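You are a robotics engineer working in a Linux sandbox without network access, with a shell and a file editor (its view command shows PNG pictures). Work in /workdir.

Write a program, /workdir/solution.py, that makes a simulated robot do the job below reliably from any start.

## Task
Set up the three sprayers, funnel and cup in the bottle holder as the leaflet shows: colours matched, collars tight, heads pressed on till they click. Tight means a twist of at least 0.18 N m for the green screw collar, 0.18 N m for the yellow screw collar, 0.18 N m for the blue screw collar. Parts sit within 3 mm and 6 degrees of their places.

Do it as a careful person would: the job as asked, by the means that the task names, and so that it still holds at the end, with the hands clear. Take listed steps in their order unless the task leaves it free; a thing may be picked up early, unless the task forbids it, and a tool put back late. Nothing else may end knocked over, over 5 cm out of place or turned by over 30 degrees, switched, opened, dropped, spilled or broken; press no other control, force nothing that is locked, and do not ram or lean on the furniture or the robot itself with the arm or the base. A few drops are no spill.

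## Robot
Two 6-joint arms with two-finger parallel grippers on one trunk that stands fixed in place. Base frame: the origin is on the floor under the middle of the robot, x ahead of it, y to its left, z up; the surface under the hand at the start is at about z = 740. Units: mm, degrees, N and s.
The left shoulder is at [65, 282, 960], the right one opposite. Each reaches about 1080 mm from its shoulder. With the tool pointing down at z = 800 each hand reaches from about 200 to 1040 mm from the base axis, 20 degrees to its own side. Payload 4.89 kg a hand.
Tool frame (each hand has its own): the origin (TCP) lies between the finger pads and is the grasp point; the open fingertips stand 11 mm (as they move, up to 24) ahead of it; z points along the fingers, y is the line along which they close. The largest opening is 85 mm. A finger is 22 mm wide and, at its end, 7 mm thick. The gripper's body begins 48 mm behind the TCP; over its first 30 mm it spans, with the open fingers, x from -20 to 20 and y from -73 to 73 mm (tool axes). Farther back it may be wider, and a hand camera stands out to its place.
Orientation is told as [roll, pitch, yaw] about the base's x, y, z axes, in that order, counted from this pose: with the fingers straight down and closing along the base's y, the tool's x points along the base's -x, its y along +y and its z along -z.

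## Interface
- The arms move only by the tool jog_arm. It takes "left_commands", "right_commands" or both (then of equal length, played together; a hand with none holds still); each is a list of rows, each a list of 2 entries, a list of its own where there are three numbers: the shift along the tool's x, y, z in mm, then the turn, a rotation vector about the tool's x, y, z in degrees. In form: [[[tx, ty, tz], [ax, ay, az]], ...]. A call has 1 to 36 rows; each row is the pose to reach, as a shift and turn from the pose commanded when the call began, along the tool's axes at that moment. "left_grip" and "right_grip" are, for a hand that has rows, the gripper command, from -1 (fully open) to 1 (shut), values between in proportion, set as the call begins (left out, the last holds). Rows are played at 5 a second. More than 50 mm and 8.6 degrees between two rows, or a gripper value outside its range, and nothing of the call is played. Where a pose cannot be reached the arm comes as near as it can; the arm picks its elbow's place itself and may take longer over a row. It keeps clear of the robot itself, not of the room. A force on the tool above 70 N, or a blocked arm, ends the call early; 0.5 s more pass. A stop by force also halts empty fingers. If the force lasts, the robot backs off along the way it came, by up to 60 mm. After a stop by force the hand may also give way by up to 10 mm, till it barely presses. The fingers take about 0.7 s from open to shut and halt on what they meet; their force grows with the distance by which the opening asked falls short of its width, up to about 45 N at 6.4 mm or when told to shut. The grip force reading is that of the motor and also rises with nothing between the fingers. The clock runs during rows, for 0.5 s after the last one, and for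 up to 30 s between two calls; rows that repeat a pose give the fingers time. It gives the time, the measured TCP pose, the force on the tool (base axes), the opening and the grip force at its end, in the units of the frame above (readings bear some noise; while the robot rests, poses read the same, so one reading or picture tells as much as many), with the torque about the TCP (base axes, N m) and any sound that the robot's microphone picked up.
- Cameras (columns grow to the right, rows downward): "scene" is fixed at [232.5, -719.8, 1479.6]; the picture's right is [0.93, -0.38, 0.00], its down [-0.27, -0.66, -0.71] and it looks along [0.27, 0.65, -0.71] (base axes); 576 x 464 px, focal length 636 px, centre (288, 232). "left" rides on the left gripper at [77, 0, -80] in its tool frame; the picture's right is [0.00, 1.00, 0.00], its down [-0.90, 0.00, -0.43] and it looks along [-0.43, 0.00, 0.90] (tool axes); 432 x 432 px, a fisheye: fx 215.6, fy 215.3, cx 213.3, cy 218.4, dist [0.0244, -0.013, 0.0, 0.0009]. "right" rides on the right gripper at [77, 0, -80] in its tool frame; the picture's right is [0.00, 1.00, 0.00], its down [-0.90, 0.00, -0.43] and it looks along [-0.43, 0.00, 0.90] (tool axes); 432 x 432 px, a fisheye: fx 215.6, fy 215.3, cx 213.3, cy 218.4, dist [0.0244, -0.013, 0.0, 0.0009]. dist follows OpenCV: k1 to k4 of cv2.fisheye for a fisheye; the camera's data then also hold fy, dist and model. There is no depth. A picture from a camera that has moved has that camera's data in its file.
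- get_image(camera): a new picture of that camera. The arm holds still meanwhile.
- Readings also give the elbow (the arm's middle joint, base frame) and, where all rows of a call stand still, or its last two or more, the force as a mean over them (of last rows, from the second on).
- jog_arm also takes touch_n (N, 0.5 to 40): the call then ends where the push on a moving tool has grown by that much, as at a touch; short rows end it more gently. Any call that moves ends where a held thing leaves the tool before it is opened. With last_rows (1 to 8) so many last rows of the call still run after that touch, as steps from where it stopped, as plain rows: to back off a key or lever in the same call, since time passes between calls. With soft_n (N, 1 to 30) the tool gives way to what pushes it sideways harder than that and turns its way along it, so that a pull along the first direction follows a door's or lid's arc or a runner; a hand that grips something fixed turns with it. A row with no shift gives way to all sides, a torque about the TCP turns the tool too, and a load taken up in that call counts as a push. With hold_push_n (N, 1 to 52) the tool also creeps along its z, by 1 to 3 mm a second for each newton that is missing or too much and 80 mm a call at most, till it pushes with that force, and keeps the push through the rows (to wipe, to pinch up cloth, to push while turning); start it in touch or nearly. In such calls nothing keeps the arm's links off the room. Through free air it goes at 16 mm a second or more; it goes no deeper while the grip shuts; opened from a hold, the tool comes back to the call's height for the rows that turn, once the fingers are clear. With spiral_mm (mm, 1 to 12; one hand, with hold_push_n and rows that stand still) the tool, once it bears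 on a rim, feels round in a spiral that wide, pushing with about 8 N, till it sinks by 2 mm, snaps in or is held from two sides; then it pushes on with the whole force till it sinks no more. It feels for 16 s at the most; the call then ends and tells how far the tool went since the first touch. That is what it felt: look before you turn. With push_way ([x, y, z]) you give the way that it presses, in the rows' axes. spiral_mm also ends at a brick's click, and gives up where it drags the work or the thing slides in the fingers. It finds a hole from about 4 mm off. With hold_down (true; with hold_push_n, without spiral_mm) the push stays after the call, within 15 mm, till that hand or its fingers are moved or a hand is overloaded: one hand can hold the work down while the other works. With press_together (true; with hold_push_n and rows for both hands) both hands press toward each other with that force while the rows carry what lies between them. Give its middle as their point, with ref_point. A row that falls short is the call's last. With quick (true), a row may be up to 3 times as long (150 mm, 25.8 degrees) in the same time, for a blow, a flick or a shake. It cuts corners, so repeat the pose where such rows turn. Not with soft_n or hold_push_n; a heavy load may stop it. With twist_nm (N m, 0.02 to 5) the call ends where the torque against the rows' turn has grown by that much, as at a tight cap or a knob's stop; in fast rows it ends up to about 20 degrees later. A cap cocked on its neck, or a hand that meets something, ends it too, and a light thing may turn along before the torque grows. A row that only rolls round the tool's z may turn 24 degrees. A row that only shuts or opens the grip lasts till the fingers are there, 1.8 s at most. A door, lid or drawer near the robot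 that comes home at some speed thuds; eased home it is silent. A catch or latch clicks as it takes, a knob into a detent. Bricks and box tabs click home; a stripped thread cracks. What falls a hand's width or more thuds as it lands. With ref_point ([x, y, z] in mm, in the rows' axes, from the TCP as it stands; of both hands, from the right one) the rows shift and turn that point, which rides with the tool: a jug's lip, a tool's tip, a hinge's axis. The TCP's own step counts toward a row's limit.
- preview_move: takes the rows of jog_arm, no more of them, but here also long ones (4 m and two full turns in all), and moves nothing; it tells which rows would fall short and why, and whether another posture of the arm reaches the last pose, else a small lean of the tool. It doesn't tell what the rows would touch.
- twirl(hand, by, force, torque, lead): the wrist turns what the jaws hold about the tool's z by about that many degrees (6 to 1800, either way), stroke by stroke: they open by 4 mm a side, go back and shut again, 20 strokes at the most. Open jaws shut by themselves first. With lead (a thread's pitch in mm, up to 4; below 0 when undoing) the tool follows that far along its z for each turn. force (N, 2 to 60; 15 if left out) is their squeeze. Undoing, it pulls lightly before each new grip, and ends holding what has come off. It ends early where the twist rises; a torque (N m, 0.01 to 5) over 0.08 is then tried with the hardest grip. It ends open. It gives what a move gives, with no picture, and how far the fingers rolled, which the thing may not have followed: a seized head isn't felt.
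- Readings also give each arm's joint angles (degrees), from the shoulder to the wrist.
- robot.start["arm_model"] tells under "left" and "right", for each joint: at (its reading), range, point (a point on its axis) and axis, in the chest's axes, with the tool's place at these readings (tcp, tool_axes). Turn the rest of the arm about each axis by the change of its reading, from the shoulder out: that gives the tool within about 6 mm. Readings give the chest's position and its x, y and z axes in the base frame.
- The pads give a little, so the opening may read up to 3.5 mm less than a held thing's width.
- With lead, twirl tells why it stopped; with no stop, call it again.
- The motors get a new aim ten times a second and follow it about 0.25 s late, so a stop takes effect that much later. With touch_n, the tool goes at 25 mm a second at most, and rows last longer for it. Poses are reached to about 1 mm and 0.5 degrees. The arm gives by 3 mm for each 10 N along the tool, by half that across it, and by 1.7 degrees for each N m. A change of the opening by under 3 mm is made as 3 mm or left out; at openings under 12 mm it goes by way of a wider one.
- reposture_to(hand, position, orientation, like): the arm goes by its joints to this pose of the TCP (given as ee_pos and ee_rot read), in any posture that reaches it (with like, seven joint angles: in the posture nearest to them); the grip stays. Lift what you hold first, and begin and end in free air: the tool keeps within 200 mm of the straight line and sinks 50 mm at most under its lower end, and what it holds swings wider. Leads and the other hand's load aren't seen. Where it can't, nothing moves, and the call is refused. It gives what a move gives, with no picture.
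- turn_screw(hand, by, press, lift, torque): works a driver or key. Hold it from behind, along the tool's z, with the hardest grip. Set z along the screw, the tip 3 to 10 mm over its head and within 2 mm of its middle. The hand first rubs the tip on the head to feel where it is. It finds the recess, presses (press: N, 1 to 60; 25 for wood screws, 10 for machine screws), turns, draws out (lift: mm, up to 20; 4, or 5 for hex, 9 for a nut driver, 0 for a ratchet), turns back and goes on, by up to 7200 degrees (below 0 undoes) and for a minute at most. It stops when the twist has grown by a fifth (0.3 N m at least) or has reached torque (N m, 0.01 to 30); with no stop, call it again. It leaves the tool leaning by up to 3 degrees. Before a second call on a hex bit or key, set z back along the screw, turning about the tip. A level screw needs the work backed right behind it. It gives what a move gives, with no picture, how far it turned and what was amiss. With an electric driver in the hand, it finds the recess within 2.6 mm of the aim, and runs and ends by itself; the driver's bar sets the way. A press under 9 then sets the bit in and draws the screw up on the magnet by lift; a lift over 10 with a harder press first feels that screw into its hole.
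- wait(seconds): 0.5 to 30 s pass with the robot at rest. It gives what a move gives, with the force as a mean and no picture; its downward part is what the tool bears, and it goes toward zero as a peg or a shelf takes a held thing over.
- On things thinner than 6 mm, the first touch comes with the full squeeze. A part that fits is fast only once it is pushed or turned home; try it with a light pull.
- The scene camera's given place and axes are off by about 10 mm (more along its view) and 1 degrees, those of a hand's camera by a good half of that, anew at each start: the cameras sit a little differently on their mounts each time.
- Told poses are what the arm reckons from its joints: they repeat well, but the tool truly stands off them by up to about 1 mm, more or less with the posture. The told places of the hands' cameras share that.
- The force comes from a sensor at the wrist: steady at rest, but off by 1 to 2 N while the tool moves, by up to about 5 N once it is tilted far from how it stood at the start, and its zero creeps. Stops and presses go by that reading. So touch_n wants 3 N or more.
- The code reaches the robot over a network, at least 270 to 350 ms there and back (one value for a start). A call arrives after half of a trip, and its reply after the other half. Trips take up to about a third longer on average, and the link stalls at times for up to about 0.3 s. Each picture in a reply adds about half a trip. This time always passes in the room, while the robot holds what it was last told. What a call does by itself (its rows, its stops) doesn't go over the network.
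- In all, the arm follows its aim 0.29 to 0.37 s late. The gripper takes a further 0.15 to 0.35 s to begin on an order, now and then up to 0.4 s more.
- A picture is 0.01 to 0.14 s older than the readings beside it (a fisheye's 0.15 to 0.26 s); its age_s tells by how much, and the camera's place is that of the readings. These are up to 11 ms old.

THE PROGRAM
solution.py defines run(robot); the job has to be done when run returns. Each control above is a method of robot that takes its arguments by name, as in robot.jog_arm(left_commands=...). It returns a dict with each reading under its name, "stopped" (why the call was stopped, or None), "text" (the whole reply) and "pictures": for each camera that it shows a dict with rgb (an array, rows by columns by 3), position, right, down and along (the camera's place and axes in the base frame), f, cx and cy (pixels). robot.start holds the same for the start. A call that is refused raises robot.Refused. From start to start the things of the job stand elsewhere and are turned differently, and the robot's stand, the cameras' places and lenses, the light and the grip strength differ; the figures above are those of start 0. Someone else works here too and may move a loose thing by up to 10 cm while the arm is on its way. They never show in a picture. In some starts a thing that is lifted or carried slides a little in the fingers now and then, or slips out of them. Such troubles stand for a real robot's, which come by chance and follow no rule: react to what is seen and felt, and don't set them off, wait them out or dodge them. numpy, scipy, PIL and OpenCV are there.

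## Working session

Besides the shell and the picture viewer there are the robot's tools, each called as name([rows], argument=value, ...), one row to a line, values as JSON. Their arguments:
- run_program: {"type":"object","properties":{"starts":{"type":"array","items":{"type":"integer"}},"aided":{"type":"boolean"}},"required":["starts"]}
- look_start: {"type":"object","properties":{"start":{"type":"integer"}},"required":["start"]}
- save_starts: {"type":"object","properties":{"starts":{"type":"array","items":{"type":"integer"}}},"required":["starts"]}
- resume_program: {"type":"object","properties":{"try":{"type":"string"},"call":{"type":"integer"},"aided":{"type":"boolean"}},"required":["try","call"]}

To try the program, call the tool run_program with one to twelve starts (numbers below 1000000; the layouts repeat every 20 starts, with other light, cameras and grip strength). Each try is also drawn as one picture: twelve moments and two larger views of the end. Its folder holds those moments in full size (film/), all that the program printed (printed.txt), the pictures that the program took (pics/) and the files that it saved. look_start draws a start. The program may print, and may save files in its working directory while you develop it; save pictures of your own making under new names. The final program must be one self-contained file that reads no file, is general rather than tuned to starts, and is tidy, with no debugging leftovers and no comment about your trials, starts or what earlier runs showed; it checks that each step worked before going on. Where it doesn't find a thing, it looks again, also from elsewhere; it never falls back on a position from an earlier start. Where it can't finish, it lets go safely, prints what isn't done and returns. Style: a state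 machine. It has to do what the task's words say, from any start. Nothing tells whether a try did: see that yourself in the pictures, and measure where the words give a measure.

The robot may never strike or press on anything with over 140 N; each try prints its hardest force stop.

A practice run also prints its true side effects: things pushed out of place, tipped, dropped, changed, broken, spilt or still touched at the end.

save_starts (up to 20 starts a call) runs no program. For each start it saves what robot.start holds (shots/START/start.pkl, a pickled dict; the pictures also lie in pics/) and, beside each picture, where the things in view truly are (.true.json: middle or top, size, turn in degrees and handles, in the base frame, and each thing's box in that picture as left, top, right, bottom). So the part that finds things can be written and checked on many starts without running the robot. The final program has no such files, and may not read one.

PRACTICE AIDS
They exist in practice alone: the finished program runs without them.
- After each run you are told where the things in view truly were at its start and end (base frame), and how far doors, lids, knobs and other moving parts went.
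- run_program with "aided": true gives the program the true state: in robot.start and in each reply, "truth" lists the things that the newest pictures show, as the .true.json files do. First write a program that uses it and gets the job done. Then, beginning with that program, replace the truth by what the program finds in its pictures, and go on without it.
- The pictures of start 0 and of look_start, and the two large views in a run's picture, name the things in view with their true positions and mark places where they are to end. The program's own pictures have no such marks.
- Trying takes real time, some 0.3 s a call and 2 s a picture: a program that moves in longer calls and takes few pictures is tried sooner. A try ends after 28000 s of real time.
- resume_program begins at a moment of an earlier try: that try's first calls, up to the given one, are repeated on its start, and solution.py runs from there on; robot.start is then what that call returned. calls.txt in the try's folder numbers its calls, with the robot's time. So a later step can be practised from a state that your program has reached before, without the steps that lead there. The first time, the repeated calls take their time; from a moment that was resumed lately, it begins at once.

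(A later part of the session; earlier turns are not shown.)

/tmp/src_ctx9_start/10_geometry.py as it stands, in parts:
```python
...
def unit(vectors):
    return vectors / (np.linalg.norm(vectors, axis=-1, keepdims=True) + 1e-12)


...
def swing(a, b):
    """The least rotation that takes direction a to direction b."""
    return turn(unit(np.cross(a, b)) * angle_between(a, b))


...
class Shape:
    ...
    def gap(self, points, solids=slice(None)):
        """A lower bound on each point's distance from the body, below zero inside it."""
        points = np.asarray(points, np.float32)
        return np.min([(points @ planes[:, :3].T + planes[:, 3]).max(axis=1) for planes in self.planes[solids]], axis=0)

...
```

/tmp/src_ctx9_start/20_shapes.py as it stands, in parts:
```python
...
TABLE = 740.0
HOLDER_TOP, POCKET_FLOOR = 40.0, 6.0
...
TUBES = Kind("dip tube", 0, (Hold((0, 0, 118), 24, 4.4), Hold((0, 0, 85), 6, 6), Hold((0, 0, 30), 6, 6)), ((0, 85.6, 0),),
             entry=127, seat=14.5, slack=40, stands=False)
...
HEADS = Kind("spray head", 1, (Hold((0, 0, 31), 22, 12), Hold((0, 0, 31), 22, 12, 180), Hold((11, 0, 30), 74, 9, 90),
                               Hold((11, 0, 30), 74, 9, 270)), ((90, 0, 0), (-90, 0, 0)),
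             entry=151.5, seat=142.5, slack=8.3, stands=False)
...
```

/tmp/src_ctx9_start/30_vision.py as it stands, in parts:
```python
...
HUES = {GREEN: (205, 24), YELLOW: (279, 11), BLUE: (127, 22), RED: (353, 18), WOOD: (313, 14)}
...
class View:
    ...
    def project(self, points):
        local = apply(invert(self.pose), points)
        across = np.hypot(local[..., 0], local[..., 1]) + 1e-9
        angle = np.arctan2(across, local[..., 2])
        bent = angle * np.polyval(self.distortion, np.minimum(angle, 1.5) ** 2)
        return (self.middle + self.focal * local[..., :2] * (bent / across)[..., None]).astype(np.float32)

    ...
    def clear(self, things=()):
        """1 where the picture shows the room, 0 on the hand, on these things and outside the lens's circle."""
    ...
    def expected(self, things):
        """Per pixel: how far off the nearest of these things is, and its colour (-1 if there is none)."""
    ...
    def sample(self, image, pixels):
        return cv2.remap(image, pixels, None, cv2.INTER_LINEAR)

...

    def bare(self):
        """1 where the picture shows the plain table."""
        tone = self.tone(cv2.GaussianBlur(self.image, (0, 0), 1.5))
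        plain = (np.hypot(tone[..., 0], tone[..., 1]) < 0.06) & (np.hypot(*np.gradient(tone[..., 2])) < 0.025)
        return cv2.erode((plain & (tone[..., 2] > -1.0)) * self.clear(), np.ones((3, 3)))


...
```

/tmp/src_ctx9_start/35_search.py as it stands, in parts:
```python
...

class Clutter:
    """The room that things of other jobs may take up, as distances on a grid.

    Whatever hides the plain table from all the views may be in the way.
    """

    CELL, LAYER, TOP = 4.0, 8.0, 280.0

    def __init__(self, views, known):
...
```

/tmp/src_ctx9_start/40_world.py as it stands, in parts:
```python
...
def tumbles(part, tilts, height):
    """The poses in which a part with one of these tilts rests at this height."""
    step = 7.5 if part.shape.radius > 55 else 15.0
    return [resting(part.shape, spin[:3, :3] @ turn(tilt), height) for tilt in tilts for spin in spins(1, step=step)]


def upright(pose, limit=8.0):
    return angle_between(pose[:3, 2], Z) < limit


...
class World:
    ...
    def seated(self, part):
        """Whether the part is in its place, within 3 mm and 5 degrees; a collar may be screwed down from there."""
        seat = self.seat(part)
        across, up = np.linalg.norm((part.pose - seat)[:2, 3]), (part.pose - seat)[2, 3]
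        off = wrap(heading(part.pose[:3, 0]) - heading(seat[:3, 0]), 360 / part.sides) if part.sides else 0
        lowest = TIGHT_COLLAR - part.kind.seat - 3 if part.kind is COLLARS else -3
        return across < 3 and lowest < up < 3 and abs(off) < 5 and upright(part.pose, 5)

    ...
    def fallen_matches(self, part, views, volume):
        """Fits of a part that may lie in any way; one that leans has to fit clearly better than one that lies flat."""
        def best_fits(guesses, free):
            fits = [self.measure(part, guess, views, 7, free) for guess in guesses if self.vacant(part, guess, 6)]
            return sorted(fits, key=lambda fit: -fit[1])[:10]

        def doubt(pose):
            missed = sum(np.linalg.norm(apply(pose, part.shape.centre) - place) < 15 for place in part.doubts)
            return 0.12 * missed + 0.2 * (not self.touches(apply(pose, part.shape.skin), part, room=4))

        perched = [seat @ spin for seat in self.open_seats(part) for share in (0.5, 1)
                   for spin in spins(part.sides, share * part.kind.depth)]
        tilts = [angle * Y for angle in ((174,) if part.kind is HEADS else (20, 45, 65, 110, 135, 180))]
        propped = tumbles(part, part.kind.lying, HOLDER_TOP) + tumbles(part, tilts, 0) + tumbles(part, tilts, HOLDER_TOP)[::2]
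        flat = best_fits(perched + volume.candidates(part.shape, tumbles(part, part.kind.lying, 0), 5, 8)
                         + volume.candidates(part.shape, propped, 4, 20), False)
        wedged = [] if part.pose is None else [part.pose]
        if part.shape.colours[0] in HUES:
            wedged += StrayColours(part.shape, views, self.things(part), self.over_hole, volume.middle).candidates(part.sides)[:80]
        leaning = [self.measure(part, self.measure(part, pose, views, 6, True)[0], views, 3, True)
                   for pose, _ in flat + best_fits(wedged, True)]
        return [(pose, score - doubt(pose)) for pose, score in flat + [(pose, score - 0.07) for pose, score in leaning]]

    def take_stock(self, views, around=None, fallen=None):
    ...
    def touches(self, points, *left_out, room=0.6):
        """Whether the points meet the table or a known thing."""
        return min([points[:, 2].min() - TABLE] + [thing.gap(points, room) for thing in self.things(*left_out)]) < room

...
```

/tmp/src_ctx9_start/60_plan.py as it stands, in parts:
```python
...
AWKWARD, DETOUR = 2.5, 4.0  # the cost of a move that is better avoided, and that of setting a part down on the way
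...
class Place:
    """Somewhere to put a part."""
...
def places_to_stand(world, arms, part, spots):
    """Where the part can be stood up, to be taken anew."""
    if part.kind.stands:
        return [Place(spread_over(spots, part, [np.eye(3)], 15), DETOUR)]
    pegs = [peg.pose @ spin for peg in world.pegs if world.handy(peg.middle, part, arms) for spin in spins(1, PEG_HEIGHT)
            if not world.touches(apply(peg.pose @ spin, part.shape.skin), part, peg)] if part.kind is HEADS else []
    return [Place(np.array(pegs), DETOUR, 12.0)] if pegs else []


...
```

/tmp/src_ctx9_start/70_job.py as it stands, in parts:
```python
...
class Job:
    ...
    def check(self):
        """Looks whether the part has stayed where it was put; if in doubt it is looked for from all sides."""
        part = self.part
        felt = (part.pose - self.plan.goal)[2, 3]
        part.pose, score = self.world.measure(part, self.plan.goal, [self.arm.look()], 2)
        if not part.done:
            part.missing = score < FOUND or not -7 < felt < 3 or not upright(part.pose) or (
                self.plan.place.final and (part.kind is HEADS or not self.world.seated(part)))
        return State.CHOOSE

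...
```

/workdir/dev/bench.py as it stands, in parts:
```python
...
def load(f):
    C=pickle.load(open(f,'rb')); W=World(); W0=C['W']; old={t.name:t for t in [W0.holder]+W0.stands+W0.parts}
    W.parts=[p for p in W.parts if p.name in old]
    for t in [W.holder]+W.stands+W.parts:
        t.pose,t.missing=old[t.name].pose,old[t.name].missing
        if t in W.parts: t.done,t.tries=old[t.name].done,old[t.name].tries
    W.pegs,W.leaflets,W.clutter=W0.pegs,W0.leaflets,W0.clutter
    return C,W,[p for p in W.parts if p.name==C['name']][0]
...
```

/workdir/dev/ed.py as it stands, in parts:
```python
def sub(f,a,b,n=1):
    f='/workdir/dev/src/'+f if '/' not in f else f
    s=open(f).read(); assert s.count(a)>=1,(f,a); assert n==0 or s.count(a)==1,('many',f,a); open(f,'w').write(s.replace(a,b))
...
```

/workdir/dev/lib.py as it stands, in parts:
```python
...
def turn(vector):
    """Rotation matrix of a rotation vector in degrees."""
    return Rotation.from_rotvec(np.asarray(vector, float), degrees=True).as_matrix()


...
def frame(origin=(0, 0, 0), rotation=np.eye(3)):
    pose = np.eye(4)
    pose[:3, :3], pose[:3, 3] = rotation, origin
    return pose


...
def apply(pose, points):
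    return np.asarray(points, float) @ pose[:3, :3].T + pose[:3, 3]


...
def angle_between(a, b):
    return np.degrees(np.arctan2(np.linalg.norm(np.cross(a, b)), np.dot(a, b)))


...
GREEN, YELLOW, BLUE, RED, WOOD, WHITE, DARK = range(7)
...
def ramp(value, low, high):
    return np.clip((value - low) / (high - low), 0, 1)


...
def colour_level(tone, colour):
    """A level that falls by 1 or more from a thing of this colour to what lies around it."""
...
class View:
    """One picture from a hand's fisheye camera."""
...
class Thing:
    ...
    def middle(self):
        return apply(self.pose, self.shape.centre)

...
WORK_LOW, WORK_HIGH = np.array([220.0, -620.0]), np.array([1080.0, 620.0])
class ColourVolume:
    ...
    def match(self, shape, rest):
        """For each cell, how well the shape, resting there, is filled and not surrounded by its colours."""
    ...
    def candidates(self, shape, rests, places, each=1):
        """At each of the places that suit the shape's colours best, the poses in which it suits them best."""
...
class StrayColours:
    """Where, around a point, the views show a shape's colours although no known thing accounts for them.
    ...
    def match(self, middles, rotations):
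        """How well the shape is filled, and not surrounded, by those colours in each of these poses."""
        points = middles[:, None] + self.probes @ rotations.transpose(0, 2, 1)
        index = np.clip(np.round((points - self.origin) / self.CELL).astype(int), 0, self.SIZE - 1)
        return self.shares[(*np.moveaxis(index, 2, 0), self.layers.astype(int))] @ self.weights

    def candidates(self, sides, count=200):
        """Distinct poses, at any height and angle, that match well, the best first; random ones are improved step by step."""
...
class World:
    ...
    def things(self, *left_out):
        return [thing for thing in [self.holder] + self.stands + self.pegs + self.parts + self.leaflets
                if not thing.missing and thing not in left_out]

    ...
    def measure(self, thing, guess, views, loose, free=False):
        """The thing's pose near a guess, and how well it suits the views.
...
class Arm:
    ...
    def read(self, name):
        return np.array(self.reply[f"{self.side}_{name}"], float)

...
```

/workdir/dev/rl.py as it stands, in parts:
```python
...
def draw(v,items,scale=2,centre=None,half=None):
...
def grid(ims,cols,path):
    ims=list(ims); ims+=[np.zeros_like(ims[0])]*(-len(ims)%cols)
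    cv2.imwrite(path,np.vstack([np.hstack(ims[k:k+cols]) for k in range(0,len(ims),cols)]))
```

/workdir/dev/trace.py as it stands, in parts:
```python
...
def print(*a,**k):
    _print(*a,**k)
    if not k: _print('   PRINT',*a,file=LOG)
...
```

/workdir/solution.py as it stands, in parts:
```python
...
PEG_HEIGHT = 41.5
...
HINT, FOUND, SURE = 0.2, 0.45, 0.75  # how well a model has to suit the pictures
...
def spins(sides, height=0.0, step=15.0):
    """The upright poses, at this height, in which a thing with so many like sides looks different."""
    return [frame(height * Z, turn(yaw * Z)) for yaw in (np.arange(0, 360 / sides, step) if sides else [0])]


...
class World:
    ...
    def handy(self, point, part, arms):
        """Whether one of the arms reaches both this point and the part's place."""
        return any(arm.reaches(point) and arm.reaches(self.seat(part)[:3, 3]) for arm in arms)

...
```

View /workdir/v/a.png

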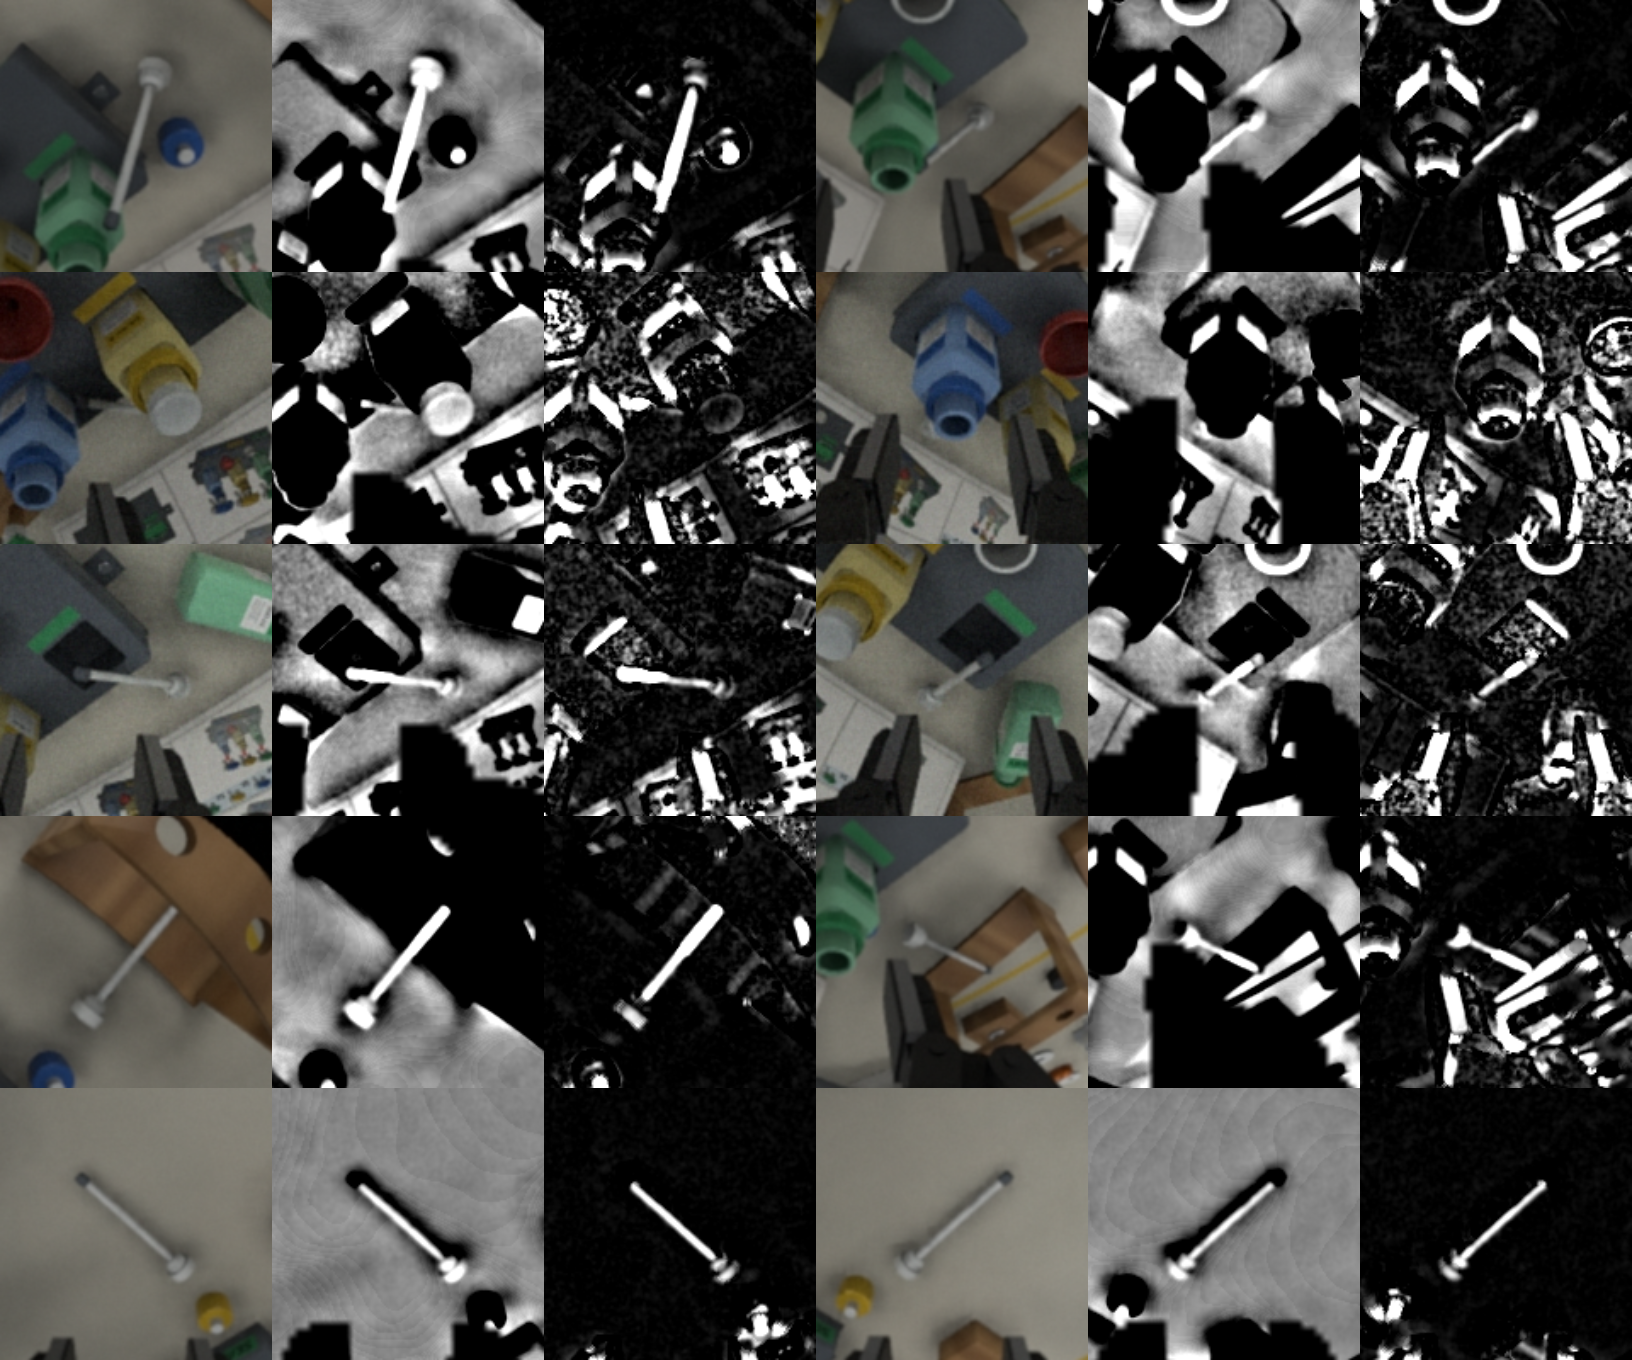

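```bash
cd /workdir/dev; export OMP_NUM_THREADS=1; cat > /tmp/st.py <<'E'
from bench import *
import lib
orig=View.shares
def variant(mode):
    def shares(v,ignored=()):
        s=orig(v,ignored)
        if mode>=1: s[...,WHITE]=ramp(s[...,WHITE],0.5,1)
        if mode==2:
            tone=v.tone(cv2.GaussianBlur(v.image,(0,0),0.8)); lev=colour_level(tone,WHITE).astype(np.float32)
            th=cv2.morphologyEx(lev,cv2.MORPH_TOPHAT,cv2.getStructuringElement(cv2.MORPH_ELLIPSE,(25,25)))
            s[...,WHITE]=np.minimum(1.6*orig(v,ignored)[...,WHITE],ramp(th,0.15,0.6))
        return s
    return shares
for name in sys.argv[1:]:
    C,W,part=load('/workdir/dev/cache/bench/%s.pkl'%name); out=[]
    for nv in (4,8):
      for mode in (0,1,2):
        View.shares=variant(mode); t=time.time()
        low,high=np.clip([part.middle[:2]-230,part.middle[:2]+230],WORK_LOW,WORK_HIGH)
        S=StrayColours(part.shape,C['views'][:nv],W.things(part),W.over_hole,(low+high)/2); c=S.candidates(part.sides)
        hit=[k for k,p in enumerate(c) if np.linalg.norm(apply(p,part.shape.centre)-C['centre'])<9 and abs(angle_between(p[:3,2],Z)-C['tilt'])<9]
        out.append('%s/%d'%(hit[0] if hit else '-',len(c)))
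    print(name,C['tilt'],out,'%.0fs'%(time.time()-t),flush=True)
E
export PYTHONPATH=$PYTHONPATH:/workdir/dev; (python /tmp/st.py 026_start10_180 026_start10_062 026_start4_066 026_start7_109 026_start7_177 > /tmp/b0.txt 2>&1 & python /tmp/st.py 024_start7_097 024_start7_157 021_start4_196 026_start10_117 026_start10_129  > /tmp/b1.txt 2>&1; wait); cat /tmp/b0.txt /tmp/b1.txt
```

```text
026_start10_180 143 ['-/199', '38/180', '-/181', '-/198', '0/177', '0/181'] 11s
026_start10_062 65 ['-/198', '0/182', '0/188', '0/196', '0/171', '0/181'] 10s
026_start4_066 65 ['0/199', '0/179', '0/186', '-/198', '0/171', '-/187'] 9s
026_start7_109 113 ['-/196', '-/185', '-/176', '-/197', '-/144', '-/177'] 10s
026_start7_177 113 ['-/198', '-/168', '-/197', '-/197', '-/177', '-/184'] 10s
024_start7_097 119 ['-/198', '-/181', '-/187', '-/199', '-/175', '-/184'] 10s
024_start7_157 109 ['-/198', '-/179', '-/190', '-/199', '-/183', '-/194'] 11s
021_start4_196 97 ['-/199', '-/184', '-/190', '-/196', '-/169', '-/185'] 9s
026_start10_117 90 ['-/198', '-/181', '-/186', '-/197', '20/172', '-/175'] 9s
026_start10_129 86 ['0/198', '-/188', '-/194', '-/197', '-/190', '0/185'] 11s
```

```bash
cd /workdir/dev; export OMP_NUM_THREADS=1; cat > /tmp/st2.py <<'E'
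from bench import *
import lib
exec(open('/tmp/st.py').read().split('for name')[0].split('import lib')[1])
for name in sys.argv[1:]:
    C,W,part=load('/workdir/dev/cache/bench/%s.pkl'%name); out=[]
    for nv in (4,8):
      for mode in (1,2):
        View.shares=variant(mode); t=time.time()
        low,high=np.clip([part.middle[:2]-230,part.middle[:2]+230],WORK_LOW,WORK_HIGH)
        S=StrayColours(part.shape,C['views'][:nv],W.things(part),W.over_hole,(low+high)/2); c=S.candidates(part.sides)
        best=S.match(apply(c[0],S.middle)[None],c[0][None,:3,:3])[0]
        rng=np.random.default_rng(0)
        R=np.array([turn(y*Z)@turn((C['tilt']+d)*Y) for y in np.arange(0,360,1.5) for d in (-2,0,2) for _ in range(20)])
        M=C['centre']+R@(S.middle-part.shape.centre)+rng.normal(0,2,(len(R),3)); sc=S.match(M,R); k=sc.argmax()
        pose=frame(M[k]-R[k]@S.middle,R[k])
        out.append('best %.2f true %.2f'%(best,sc[k]))
      p2,s2=W.measure(part,W.measure(part,pose,C['views'][:nv],6,True)[0],C['views'][:nv],3,True); out.append('fit %.2f off %.0f'%(s2,np.linalg.norm(apply(p2,part.shape.centre)-C['centre'])))
    print(name,C['tilt'],out,flush=True)
E
export PYTHONPATH=$PYTHONPATH:/workdir/dev; (python /tmp/st2.py 026_start10_180 026_start10_062 026_start4_066 026_start7_109 026_start7_177 > /tmp/b0.txt 2>&1 & python /tmp/st2.py 024_start7_097 024_start7_157 021_start4_196 026_start10_117 026_start10_129  > /tmp/b1.txt 2>&1; wait); cat /tmp/b0.txt /tmp/b1.txt
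```

```text
026_start10_180 143 ['best 0.54 true 0.45', 'best 0.53 true 0.49', 'fit 0.65 off 2', 'best 0.56 true 0.56', 'best 0.59 true 0.60', 'fit 0.65 off 3']
026_start10_062 65 ['best 0.67 true 0.67', 'best 0.66 true 0.67', 'fit 0.65 off 4', 'best 0.80 true 0.79', 'best 0.78 true 0.78', 'fit 0.66 off 4']
026_start4_066 65 ['best 0.72 true 0.73', 'best 0.67 true 0.71', 'fit 0.77 off 2', 'best 0.86 true 0.87', 'best 0.64 true 0.87', 'fit 0.79 off 2']
026_start7_109 113 ['best 0.65 true 0.44', 'best 0.67 true 0.48', 'fit 0.69 off 1', 'best 0.61 true 0.40', 'best 0.60 true 0.50', 'fit 0.69 off 1']
026_start7_177 113 ['best 0.54 true 0.21', 'best 0.51 true 0.17', 'fit 0.12 off 5', 'best 0.60 true 0.17', 'best 0.58 true 0.15', 'fit 0.64 off 1']
024_start7_097 119 ['best 0.57 true 0.33', 'best 0.68 true 0.42', 'fit 0.67 off 3', 'best 0.73 true 0.40', 'best 0.74 true 0.47', 'fit 0.80 off 1']
024_start7_157 109 ['best 0.51 true 0.46', 'best 0.63 true 0.51', 'fit 0.69 off 1', 'best 0.75 true 0.51', 'best 0.68 true 0.56', 'fit 0.71 off 1']
021_start4_196 97 ['best 0.56 true 0.18', 'best 0.59 true 0.28', 'fit 0.19 off 4', 'best 0.59 true 0.20', 'best 0.57 true 0.22', 'fit 0.17 off 4']
026_start10_117 90 ['best 0.53 true 0.38', 'best 0.53 true 0.44', 'fit 0.78 off 4', 'best 0.52 true 0.44', 'best 0.54 true 0.50', 'fit 0.65 off 3']
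026_start10_129 86 ['best 0.53 true 0.65', 'best 0.52 true 0.76', 'fit 0.67 off 5', 'best 0.51 true 0.77', 'best 0.92 true 0.89', 'fit 0.63 off 5']
```

```bash
cd /workdir/dev; export OMP_NUM_THREADS=1; cat > /tmp/st3.py <<'E'
from bench import *
def ridges(v,size):
    tone=v.tone(cv2.GaussianBlur(v.image,(0,0),0.8)); lev=colour_level(tone,WHITE).astype(np.float32)
    th=cv2.morphologyEx(lev,cv2.MORPH_TOPHAT,cv2.getStructuringElement(cv2.MORPH_ELLIPSE,(size,size)))
    return ramp(th,0.15,0.6)*ramp(v.shares()[...,WHITE],0.3,0.7)
def volume(views,known,around,size):
    origin=np.append(around-195,TABLE); cells=origin+3.*np.indices((130,130,50)).reshape(3,130,-1).transpose(1,2,0); L=[]
    for v in views:
        depth,exp=v.expected(known); px=v.project(cells); clear=v.clear()*(exp!=WHITE)
        vis=v.sample(depth,px)+3>np.linalg.norm(cells-v.eye,axis=2)
        L.append(v.sample(np.dstack([ridges(v,size)*clear,clear]).astype(np.float32),px)*vis[...,None])
    L=np.array(L); s=(L[...,0].sum(0)-L[...,0].max(0))/(np.maximum(L[...,1].sum(0)-1,0)+0.7)
    return origin,s.reshape(130,130,50)
def lines(origin,vol):
    peaks=np.argwhere((vol==ndimage.maximum_filter(vol,3))&(vol>0.1)); peaks=peaks[np.argsort(-vol[tuple(peaks.T)])[:600]]
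    ways=unit(np.random.default_rng(0).normal(size=(3000,3))); steps=np.arange(-15,16,2.)
    off=np.round(ways[:,None]*steps[:,None]).astype(int); P=np.pad(vol,16); out=[]
    for p in peaks:
        sc=P[tuple((p+16+off).transpose(2,0,1))].mean(1); k=sc.argmax(); out.append((sc[k],origin+3*p,ways[k]))
    return sorted(out,key=lambda o:-o[0])
if __name__=='__main__':
 for name in sys.argv[1:]:
    C,W,part=load('/workdir/dev/cache/bench/%s.pkl'%name); out=[]
    for nv in (4,8):
      for size in (9,13):
        t=time.time(); low,high=np.clip([part.middle[:2]-230,part.middle[:2]+230],WORK_LOW,WORK_HIGH)
        o,vol=volume(C['views'][:nv],W.things(part),(low+high)/2,size); ls=lines(o,vol)
        hit=[k for k,(s,p,w) in enumerate(ls) if np.linalg.norm(np.cross(C['centre']-p,w))<6 and np.linalg.norm(C['centre']-p)<60 and abs(abs(angle_between(w,Z)-90)-abs(C['tilt']-90))<8]
        out.append('%s %.2f/%.2f'%(hit[0] if hit else '-',ls[hit[0]][0] if hit else 0,ls[0][0]))
    print(name,C['tilt'],out,'%.0fs'%(time.time()-t),flush=True)
E
export PYTHONPATH=$PYTHONPATH:/workdir/dev; (python /tmp/st3.py 026_start10_180 026_start10_062 026_start4_066 026_start7_109 026_start7_177 > /tmp/b0.txt 2>&1 & python /tmp/st3.py 024_start7_097 024_start7_157 021_start4_196 026_start10_117 026_start10_129  > /tmp/b1.txt 2>&1; wait); cat /tmp/b0.txt /tmp/b1.txt
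```

```text
026_start10_180 143 ['0 0.63/0.63', '0 0.66/0.66', '0 0.82/0.82', '0 0.85/0.85'] 6s
026_start10_062 65 ['0 0.67/0.67', '0 0.70/0.70', '0 0.81/0.81', '0 0.86/0.86'] 6s
026_start4_066 65 ['0 0.56/0.56', '0 0.62/0.62', '0 0.71/0.71', '0 0.78/0.78'] 5s
026_start7_109 113 ['0 0.50/0.50', '0 0.53/0.53', '0 0.59/0.59', '0 0.63/0.63'] 6s
026_start7_177 113 ['- 0.00/0.24', '- 0.00/0.28', '74 0.14/0.33', '512 0.13/0.61'] 6s
024_start7_097 119 ['0 0.51/0.51', '0 0.58/0.58', '0 0.67/0.67', '0 0.77/0.77'] 6s
024_start7_157 109 ['0 0.64/0.64', '0 0.68/0.68', '0 0.80/0.80', '0 0.83/0.83'] 6s
021_start4_196 97 ['- 0.00/0.28', '- 0.00/0.38', '- 0.00/0.47', '- 0.00/0.54'] 6s
026_start10_117 90 ['1 0.55/0.55', '1 0.62/0.62', '1 0.62/0.66', '1 0.70/0.74'] 6s
026_start10_129 86 ['3 0.61/0.70', '2 0.65/0.76', '2 0.73/0.79', '3 0.73/0.86'] 6s
```

```bash
cd /workdir/dev; cat ed.py; python - <<'E'
from ed import *
sub('src/30_vision.py','''    def bare(self):''','''    def streaks(self):
        """Per pixel: how much it is part of something thin and white."""
        level = colour_level(self.tone(cv2.GaussianBlur(self.image, (0, 0), 0.8)), WHITE).astype(np.float32)
        lighter = cv2.morphologyEx(level, cv2.MORPH_TOPHAT, cv2.getStructuringElement(cv2.MORPH_ELLIPSE, (11, 11)))
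        return ramp(lighter, 0.15, 0.6) * ramp(self.shares()[..., WHITE], 0.3, 0.7)

    def bare(self):''')
sub('src/35_search.py','''class Clutter:''','''def stem_poses(views, known, around):
    """Poses of a dip tube, at any height and angle, along the plainest thin white lines that several views agree on."""
    cell, size, half = 3.0, (130, 130, 50), 15
    origin = np.append(around - cell * size[0] / 2, TABLE)
    cells, samples = origin + cell * np.indices(size).reshape(3, size[0], -1).transpose(1, 2, 0), []
    for view in views:
        (depth, expected), pixels = view.expected(known), view.project(cells)
        clear = view.clear() * (expected != WHITE)
        visible = view.sample(depth, pixels) + 3 > np.linalg.norm(cells - view.eye, axis=2)
        samples.append(view.sample(np.dstack([view.streaks() * clear, clear]), pixels) * visible[..., None])
    streaks, weights = np.moveaxis(samples, -1, 0)
    volume = ((streaks.sum(axis=0) - streaks.max(axis=0)) / np.maximum(weights.sum(axis=0) - 0.3, 0.7)).reshape(size)

    peaks = np.argwhere((volume == ndimage.maximum_filter(volume, 3)) & (volume > 0.1))
    ways, padded, lines = unit(np.random.default_rng(0).normal(size=(3000, 3))), np.pad(volume, half), []
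    probes = half + np.round(ways[:, None] * np.arange(-half, half + 1, 2)[:, None]).astype(int)
    for peak in peaks[np.argsort(-volume[tuple(peaks.T)])[:600]]:
        scores = padded[tuple((peak + probes).T)].mean(axis=0)
        lines.append((scores.max(), origin + cell * peak, ways[scores.argmax()]))
    best = []
    for _, middle, way in sorted(lines, key=lambda line: -line[0]):
        if len(best) < 5 and all(np.linalg.norm(np.cross(middle - point, along)) > 6 for point, along in best):
            best.append((middle, way))
    return [frame(middle - foot * up, swing(Z, up)) for middle, way in best for up in (way, -way) for foot in range(20, 101, 10)]


class Clutter:''')
sub('src/40_world.py','''            return 0.12 * missed + 0.2 * (not self.touches(apply(pose, part.shape.skin), part, room=4))
''','''            return 0.12 * missed + 0.2 * (not self.touches(apply(pose, part.shape.skin), part, room=4))

        def propped(pose):
            return part.kind is HEADS or any(thing.gap(apply(pose, part.shape.skin), 6) < 6 for thing in self.things(part))
''')
sub('src/40_world.py','''        propped = tumbles(part, part.kind.lying, HOLDER_TOP)''','''        raised = tumbles(part, part.kind.lying, HOLDER_TOP)''')
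sub('src/40_world.py','''volume.candidates(part.shape, propped, 4, 20)''','''volume.candidates(part.shape, raised, 4, 20)''')
sub('src/40_world.py','''        if part.shape.colours[0] in HUES:
''','''        if part.kind is TUBES:
            wedged += stem_poses(views, self.things(part), volume.middle)
        elif part.shape.colours[0] in HUES:
''')
sub('src/40_world.py','''        return [(pose, score - doubt(pose)) for pose, score in flat + [(pose, score - 0.07) for pose, score in leaning]]
''','''        leaning = [(pose, score - (0.07 if propped(pose) else 0.19)) for pose, score in leaning]
        return [(pose, score - doubt(pose)) for pose, score in flat + leaning]
''')
sub('src/40_world.py','''        across, up = np.linalg.norm((part.pose - seat)[:2, 3]), (part.pose - seat)[2, 3]
''','''        shift = apply(part.pose, part.kind.holds[0].middle) - apply(seat, part.kind.holds[0].middle)
''')
sub('src/40_world.py','''        return across < 3 and lowest < up < 3 and abs(off) < 5 and upright(part.pose, 5)''','''        return np.linalg.norm(shift[:2]) < 3 and lowest < shift[2] < 3 and abs(off) < 5 and upright(part.pose, 5)''')
sub('src/40_world.py','''"""Whether the part is in its place, within 3 mm and 5 degrees; a collar may be screwed down from there."""''','''"""Whether the part's top is in its place, within 3 mm and 5 degrees; a collar may be screwed down from there."""''')
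E
grep -n "def swing" -A8 src/10_geometry.py; bash build.sh; export OMP_NUM_THREADS=1;  CASES="026_start10_180 026_start10_062 026_start4_066 026_start7_109 024_start7_097 024_start7_157 021_start4_196 026_start10_117 026_start10_129 026_start10_092"; (python bench.py B 0 2 $CASES > /tmp/b0.txt 2>&1 & python bench.py B 1 2 $CASES > /tmp/b1.txt 2>&1; wait); cat /tmp/b0.txt /tmp/b1.txt
```

```text
def sub(f,a,b,n=1):
    f='/workdir/dev/src/'+f if '/' not in f else f
    s=open(f).read(); assert s.count(a)>=1,(f,a); assert n==0 or s.count(a)==1,('many',f,a); open(f,'w').write(s.replace(a,b))
def between(f,a,b,new):
    f='/workdir/dev/src/'+f
    s=open(f).read(); i=s.index(a); j=s.index(b,i) if b else len(s); open(f,'w').write(s[:i]+new+s[j:])
56:def swing(a, b):
57-    """The least rotation that takes direction a to direction b."""
58-    return turn(unit(np.cross(a, b)) * angle_between(a, b))
59-
60-
61-def blend(start, end, share):
62-    """The pose that lies this share of the way from start to end."""
63-    rotation = turn(share * turn_vector(end[:3, :3] @ start[:3, :3].T)) @ start[:3, :3]
64-    return frame(start[:3, 3] + share * (end[:3, 3] - start[:3, 3]), rotation)
021_start4_196 blue dip tube [638. -65. 798.] 97 8 WRONG 0.18 ([662.0, -50.0, 809.0], 65)  44s
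024_start7_157 green dip tube [790. 113. 771.] 109 8 OK 0.63  among 52s
026_start10_092 green dip tube [410.  79. 748.] 86 8 OK 0.54  among 45s
026_start10_129 green dip tube [411. 120. 748.] 86 8 OK 0.52  among 45s
026_start4_066 green dip tube [691. 224. 769.] 65 8 OK 0.80  among 48s
024_start7_097 green dip tube [774. 154. 779.] 119 8 WRONG 0.38 ([781.0, 159.0, 784.0], 38)  47s
026_start10_062 green dip tube [690. 175. 769.] 65 8 OK 0.68  among 51s
026_start10_117 green dip tube [683. 262. 752.] 90 8 WRONG 0.56 ([680.0, 269.0, 756.0], 92) among 53s
026_start10_180 green dip tube [673. 146. 795.] 143 8 OK 0.57  among 50s
026_start7_109 blue dip tube [787.  13. 774.] 113 8 OK 0.63  among 46s
```

```bash
cd /workdir/dev; export OMP_NUM_THREADS=1; cat > /tmp/v1.py <<'E'
from bench import *
C,W,part=load('/workdir/dev/cache/bench/%s.pkl'%sys.argv[1]); print([(t.name,t.middle.round()) for t in W.things() if np.linalg.norm(t.middle-C['centre'])<130],part.middle)
grid([draw(v,[],2,C['centre'],100) for v in C['views']],4,'/workdir/v/a.png')
E
PYTHONPATH=$PYTHONPATH:/workdir/dev python /tmp/v1.py 021_start4_196
```

```text
[('holder', array([649.,  50., 760.])), ('head stand', array([ 597., -154.,  745.])), ('peg', array([ 674., -147.,  766.])), ('peg', array([ 600., -141.,  766.])), ('funnel', array([611.,   5., 782.])), ('yellow bottle', array([679.,  49., 807.])), ('blue bottle', array([587., -95., 779.])), ('blue neck ring', array([692., -39., 788.])), ('yellow dip tube', array([679.,  49., 816.]))] [677.2  -40.11 815.5 ]
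```

View /workdir/v/a.png

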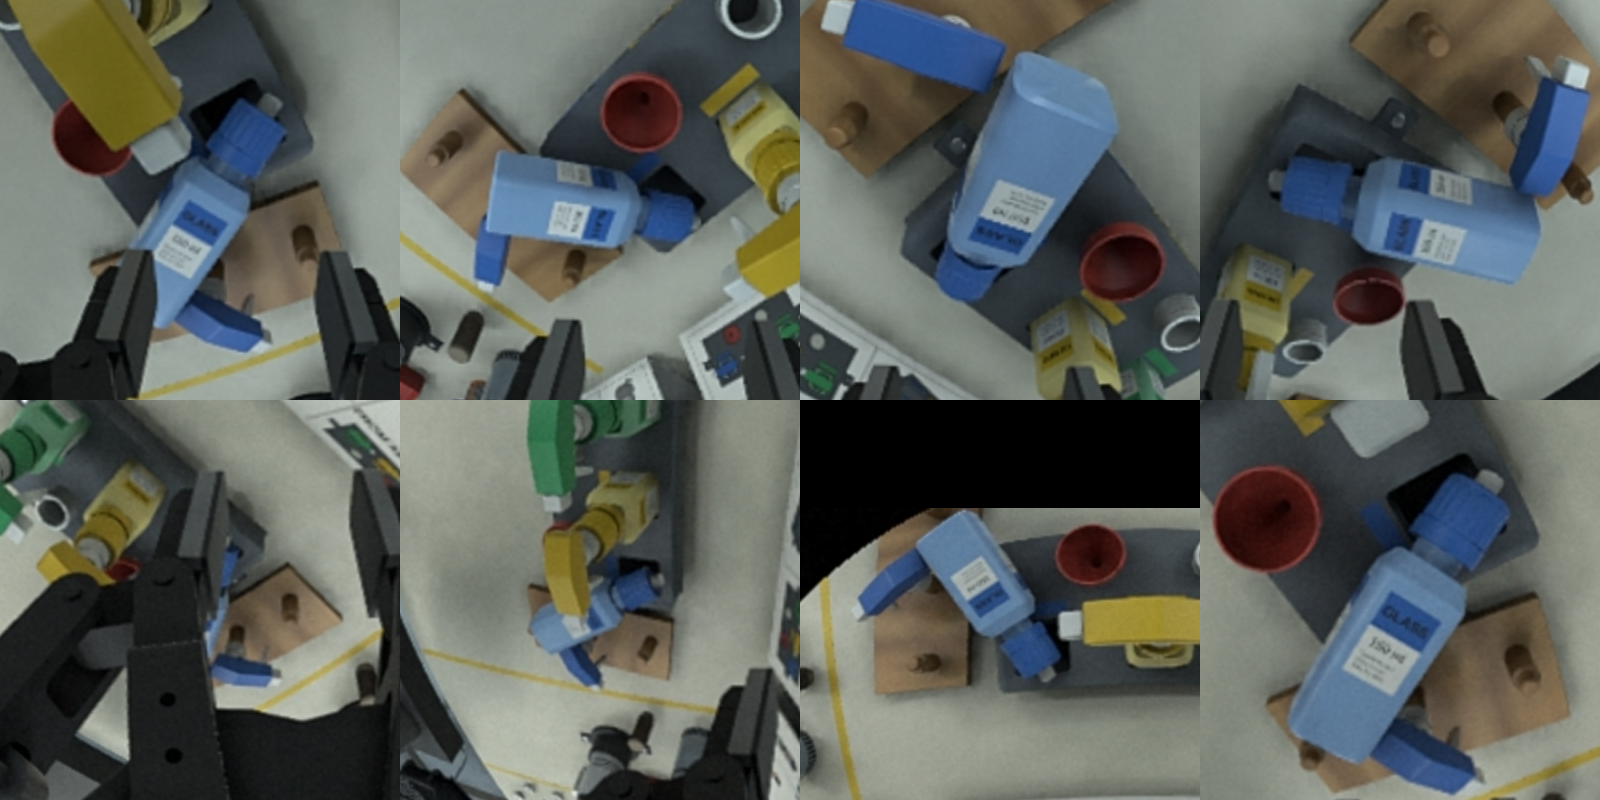

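```bash
cd /workdir/dev; python - <<'E'
from ed import *
sub('src/60_plan.py','''    pegs = [peg.pose @ spin for peg in world.pegs if world.handy(peg.middle, part, arms) for spin in spins(1, PEG_HEIGHT)
            if not world.touches(apply(peg.pose @ spin, part.shape.skin), part, peg)] if part.kind is HEADS else []
    return [Place(np.array(pegs), DETOUR, 12.0)] if pegs else []
''','''    pegs = [peg for peg in world.pegs if part.kind is HEADS and world.handy(peg.middle, part, arms)
            and all(np.linalg.norm((peg.middle - place)[:2]) > 25 for place in part.doubts)]
    poses = [peg.pose @ spin for peg in pegs for spin in spins(1, PEG_HEIGHT)
             if not world.touches(apply(peg.pose @ spin, part.shape.skin), part, peg)]
    return [Place(np.array(poses), DETOUR, 12.0)] if poses else []
''')
sub('src/70_job.py','''        if not part.done:
            part.missing = score < FOUND''','''        if score < HINT and upright(self.plan.goal) and not self.plan.place.final:
            part.doubts += (part.middle,)
        if not part.done:
            part.missing = score < FOUND''')
E
bash build.sh final; cd /workdir; python -c "import solution"; wc solution.py; cp solution.py dev/final_027.py; cd dev; export OMP_NUM_THREADS=1; nohup python bench.py C 0 1 $(ls cache/bench | sed 's/.pkl//' | grep -E '^02[46]') > /tmp/benchC.txt 2>&1 &
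```

```text
 1916 11902 99188 solution.py
```

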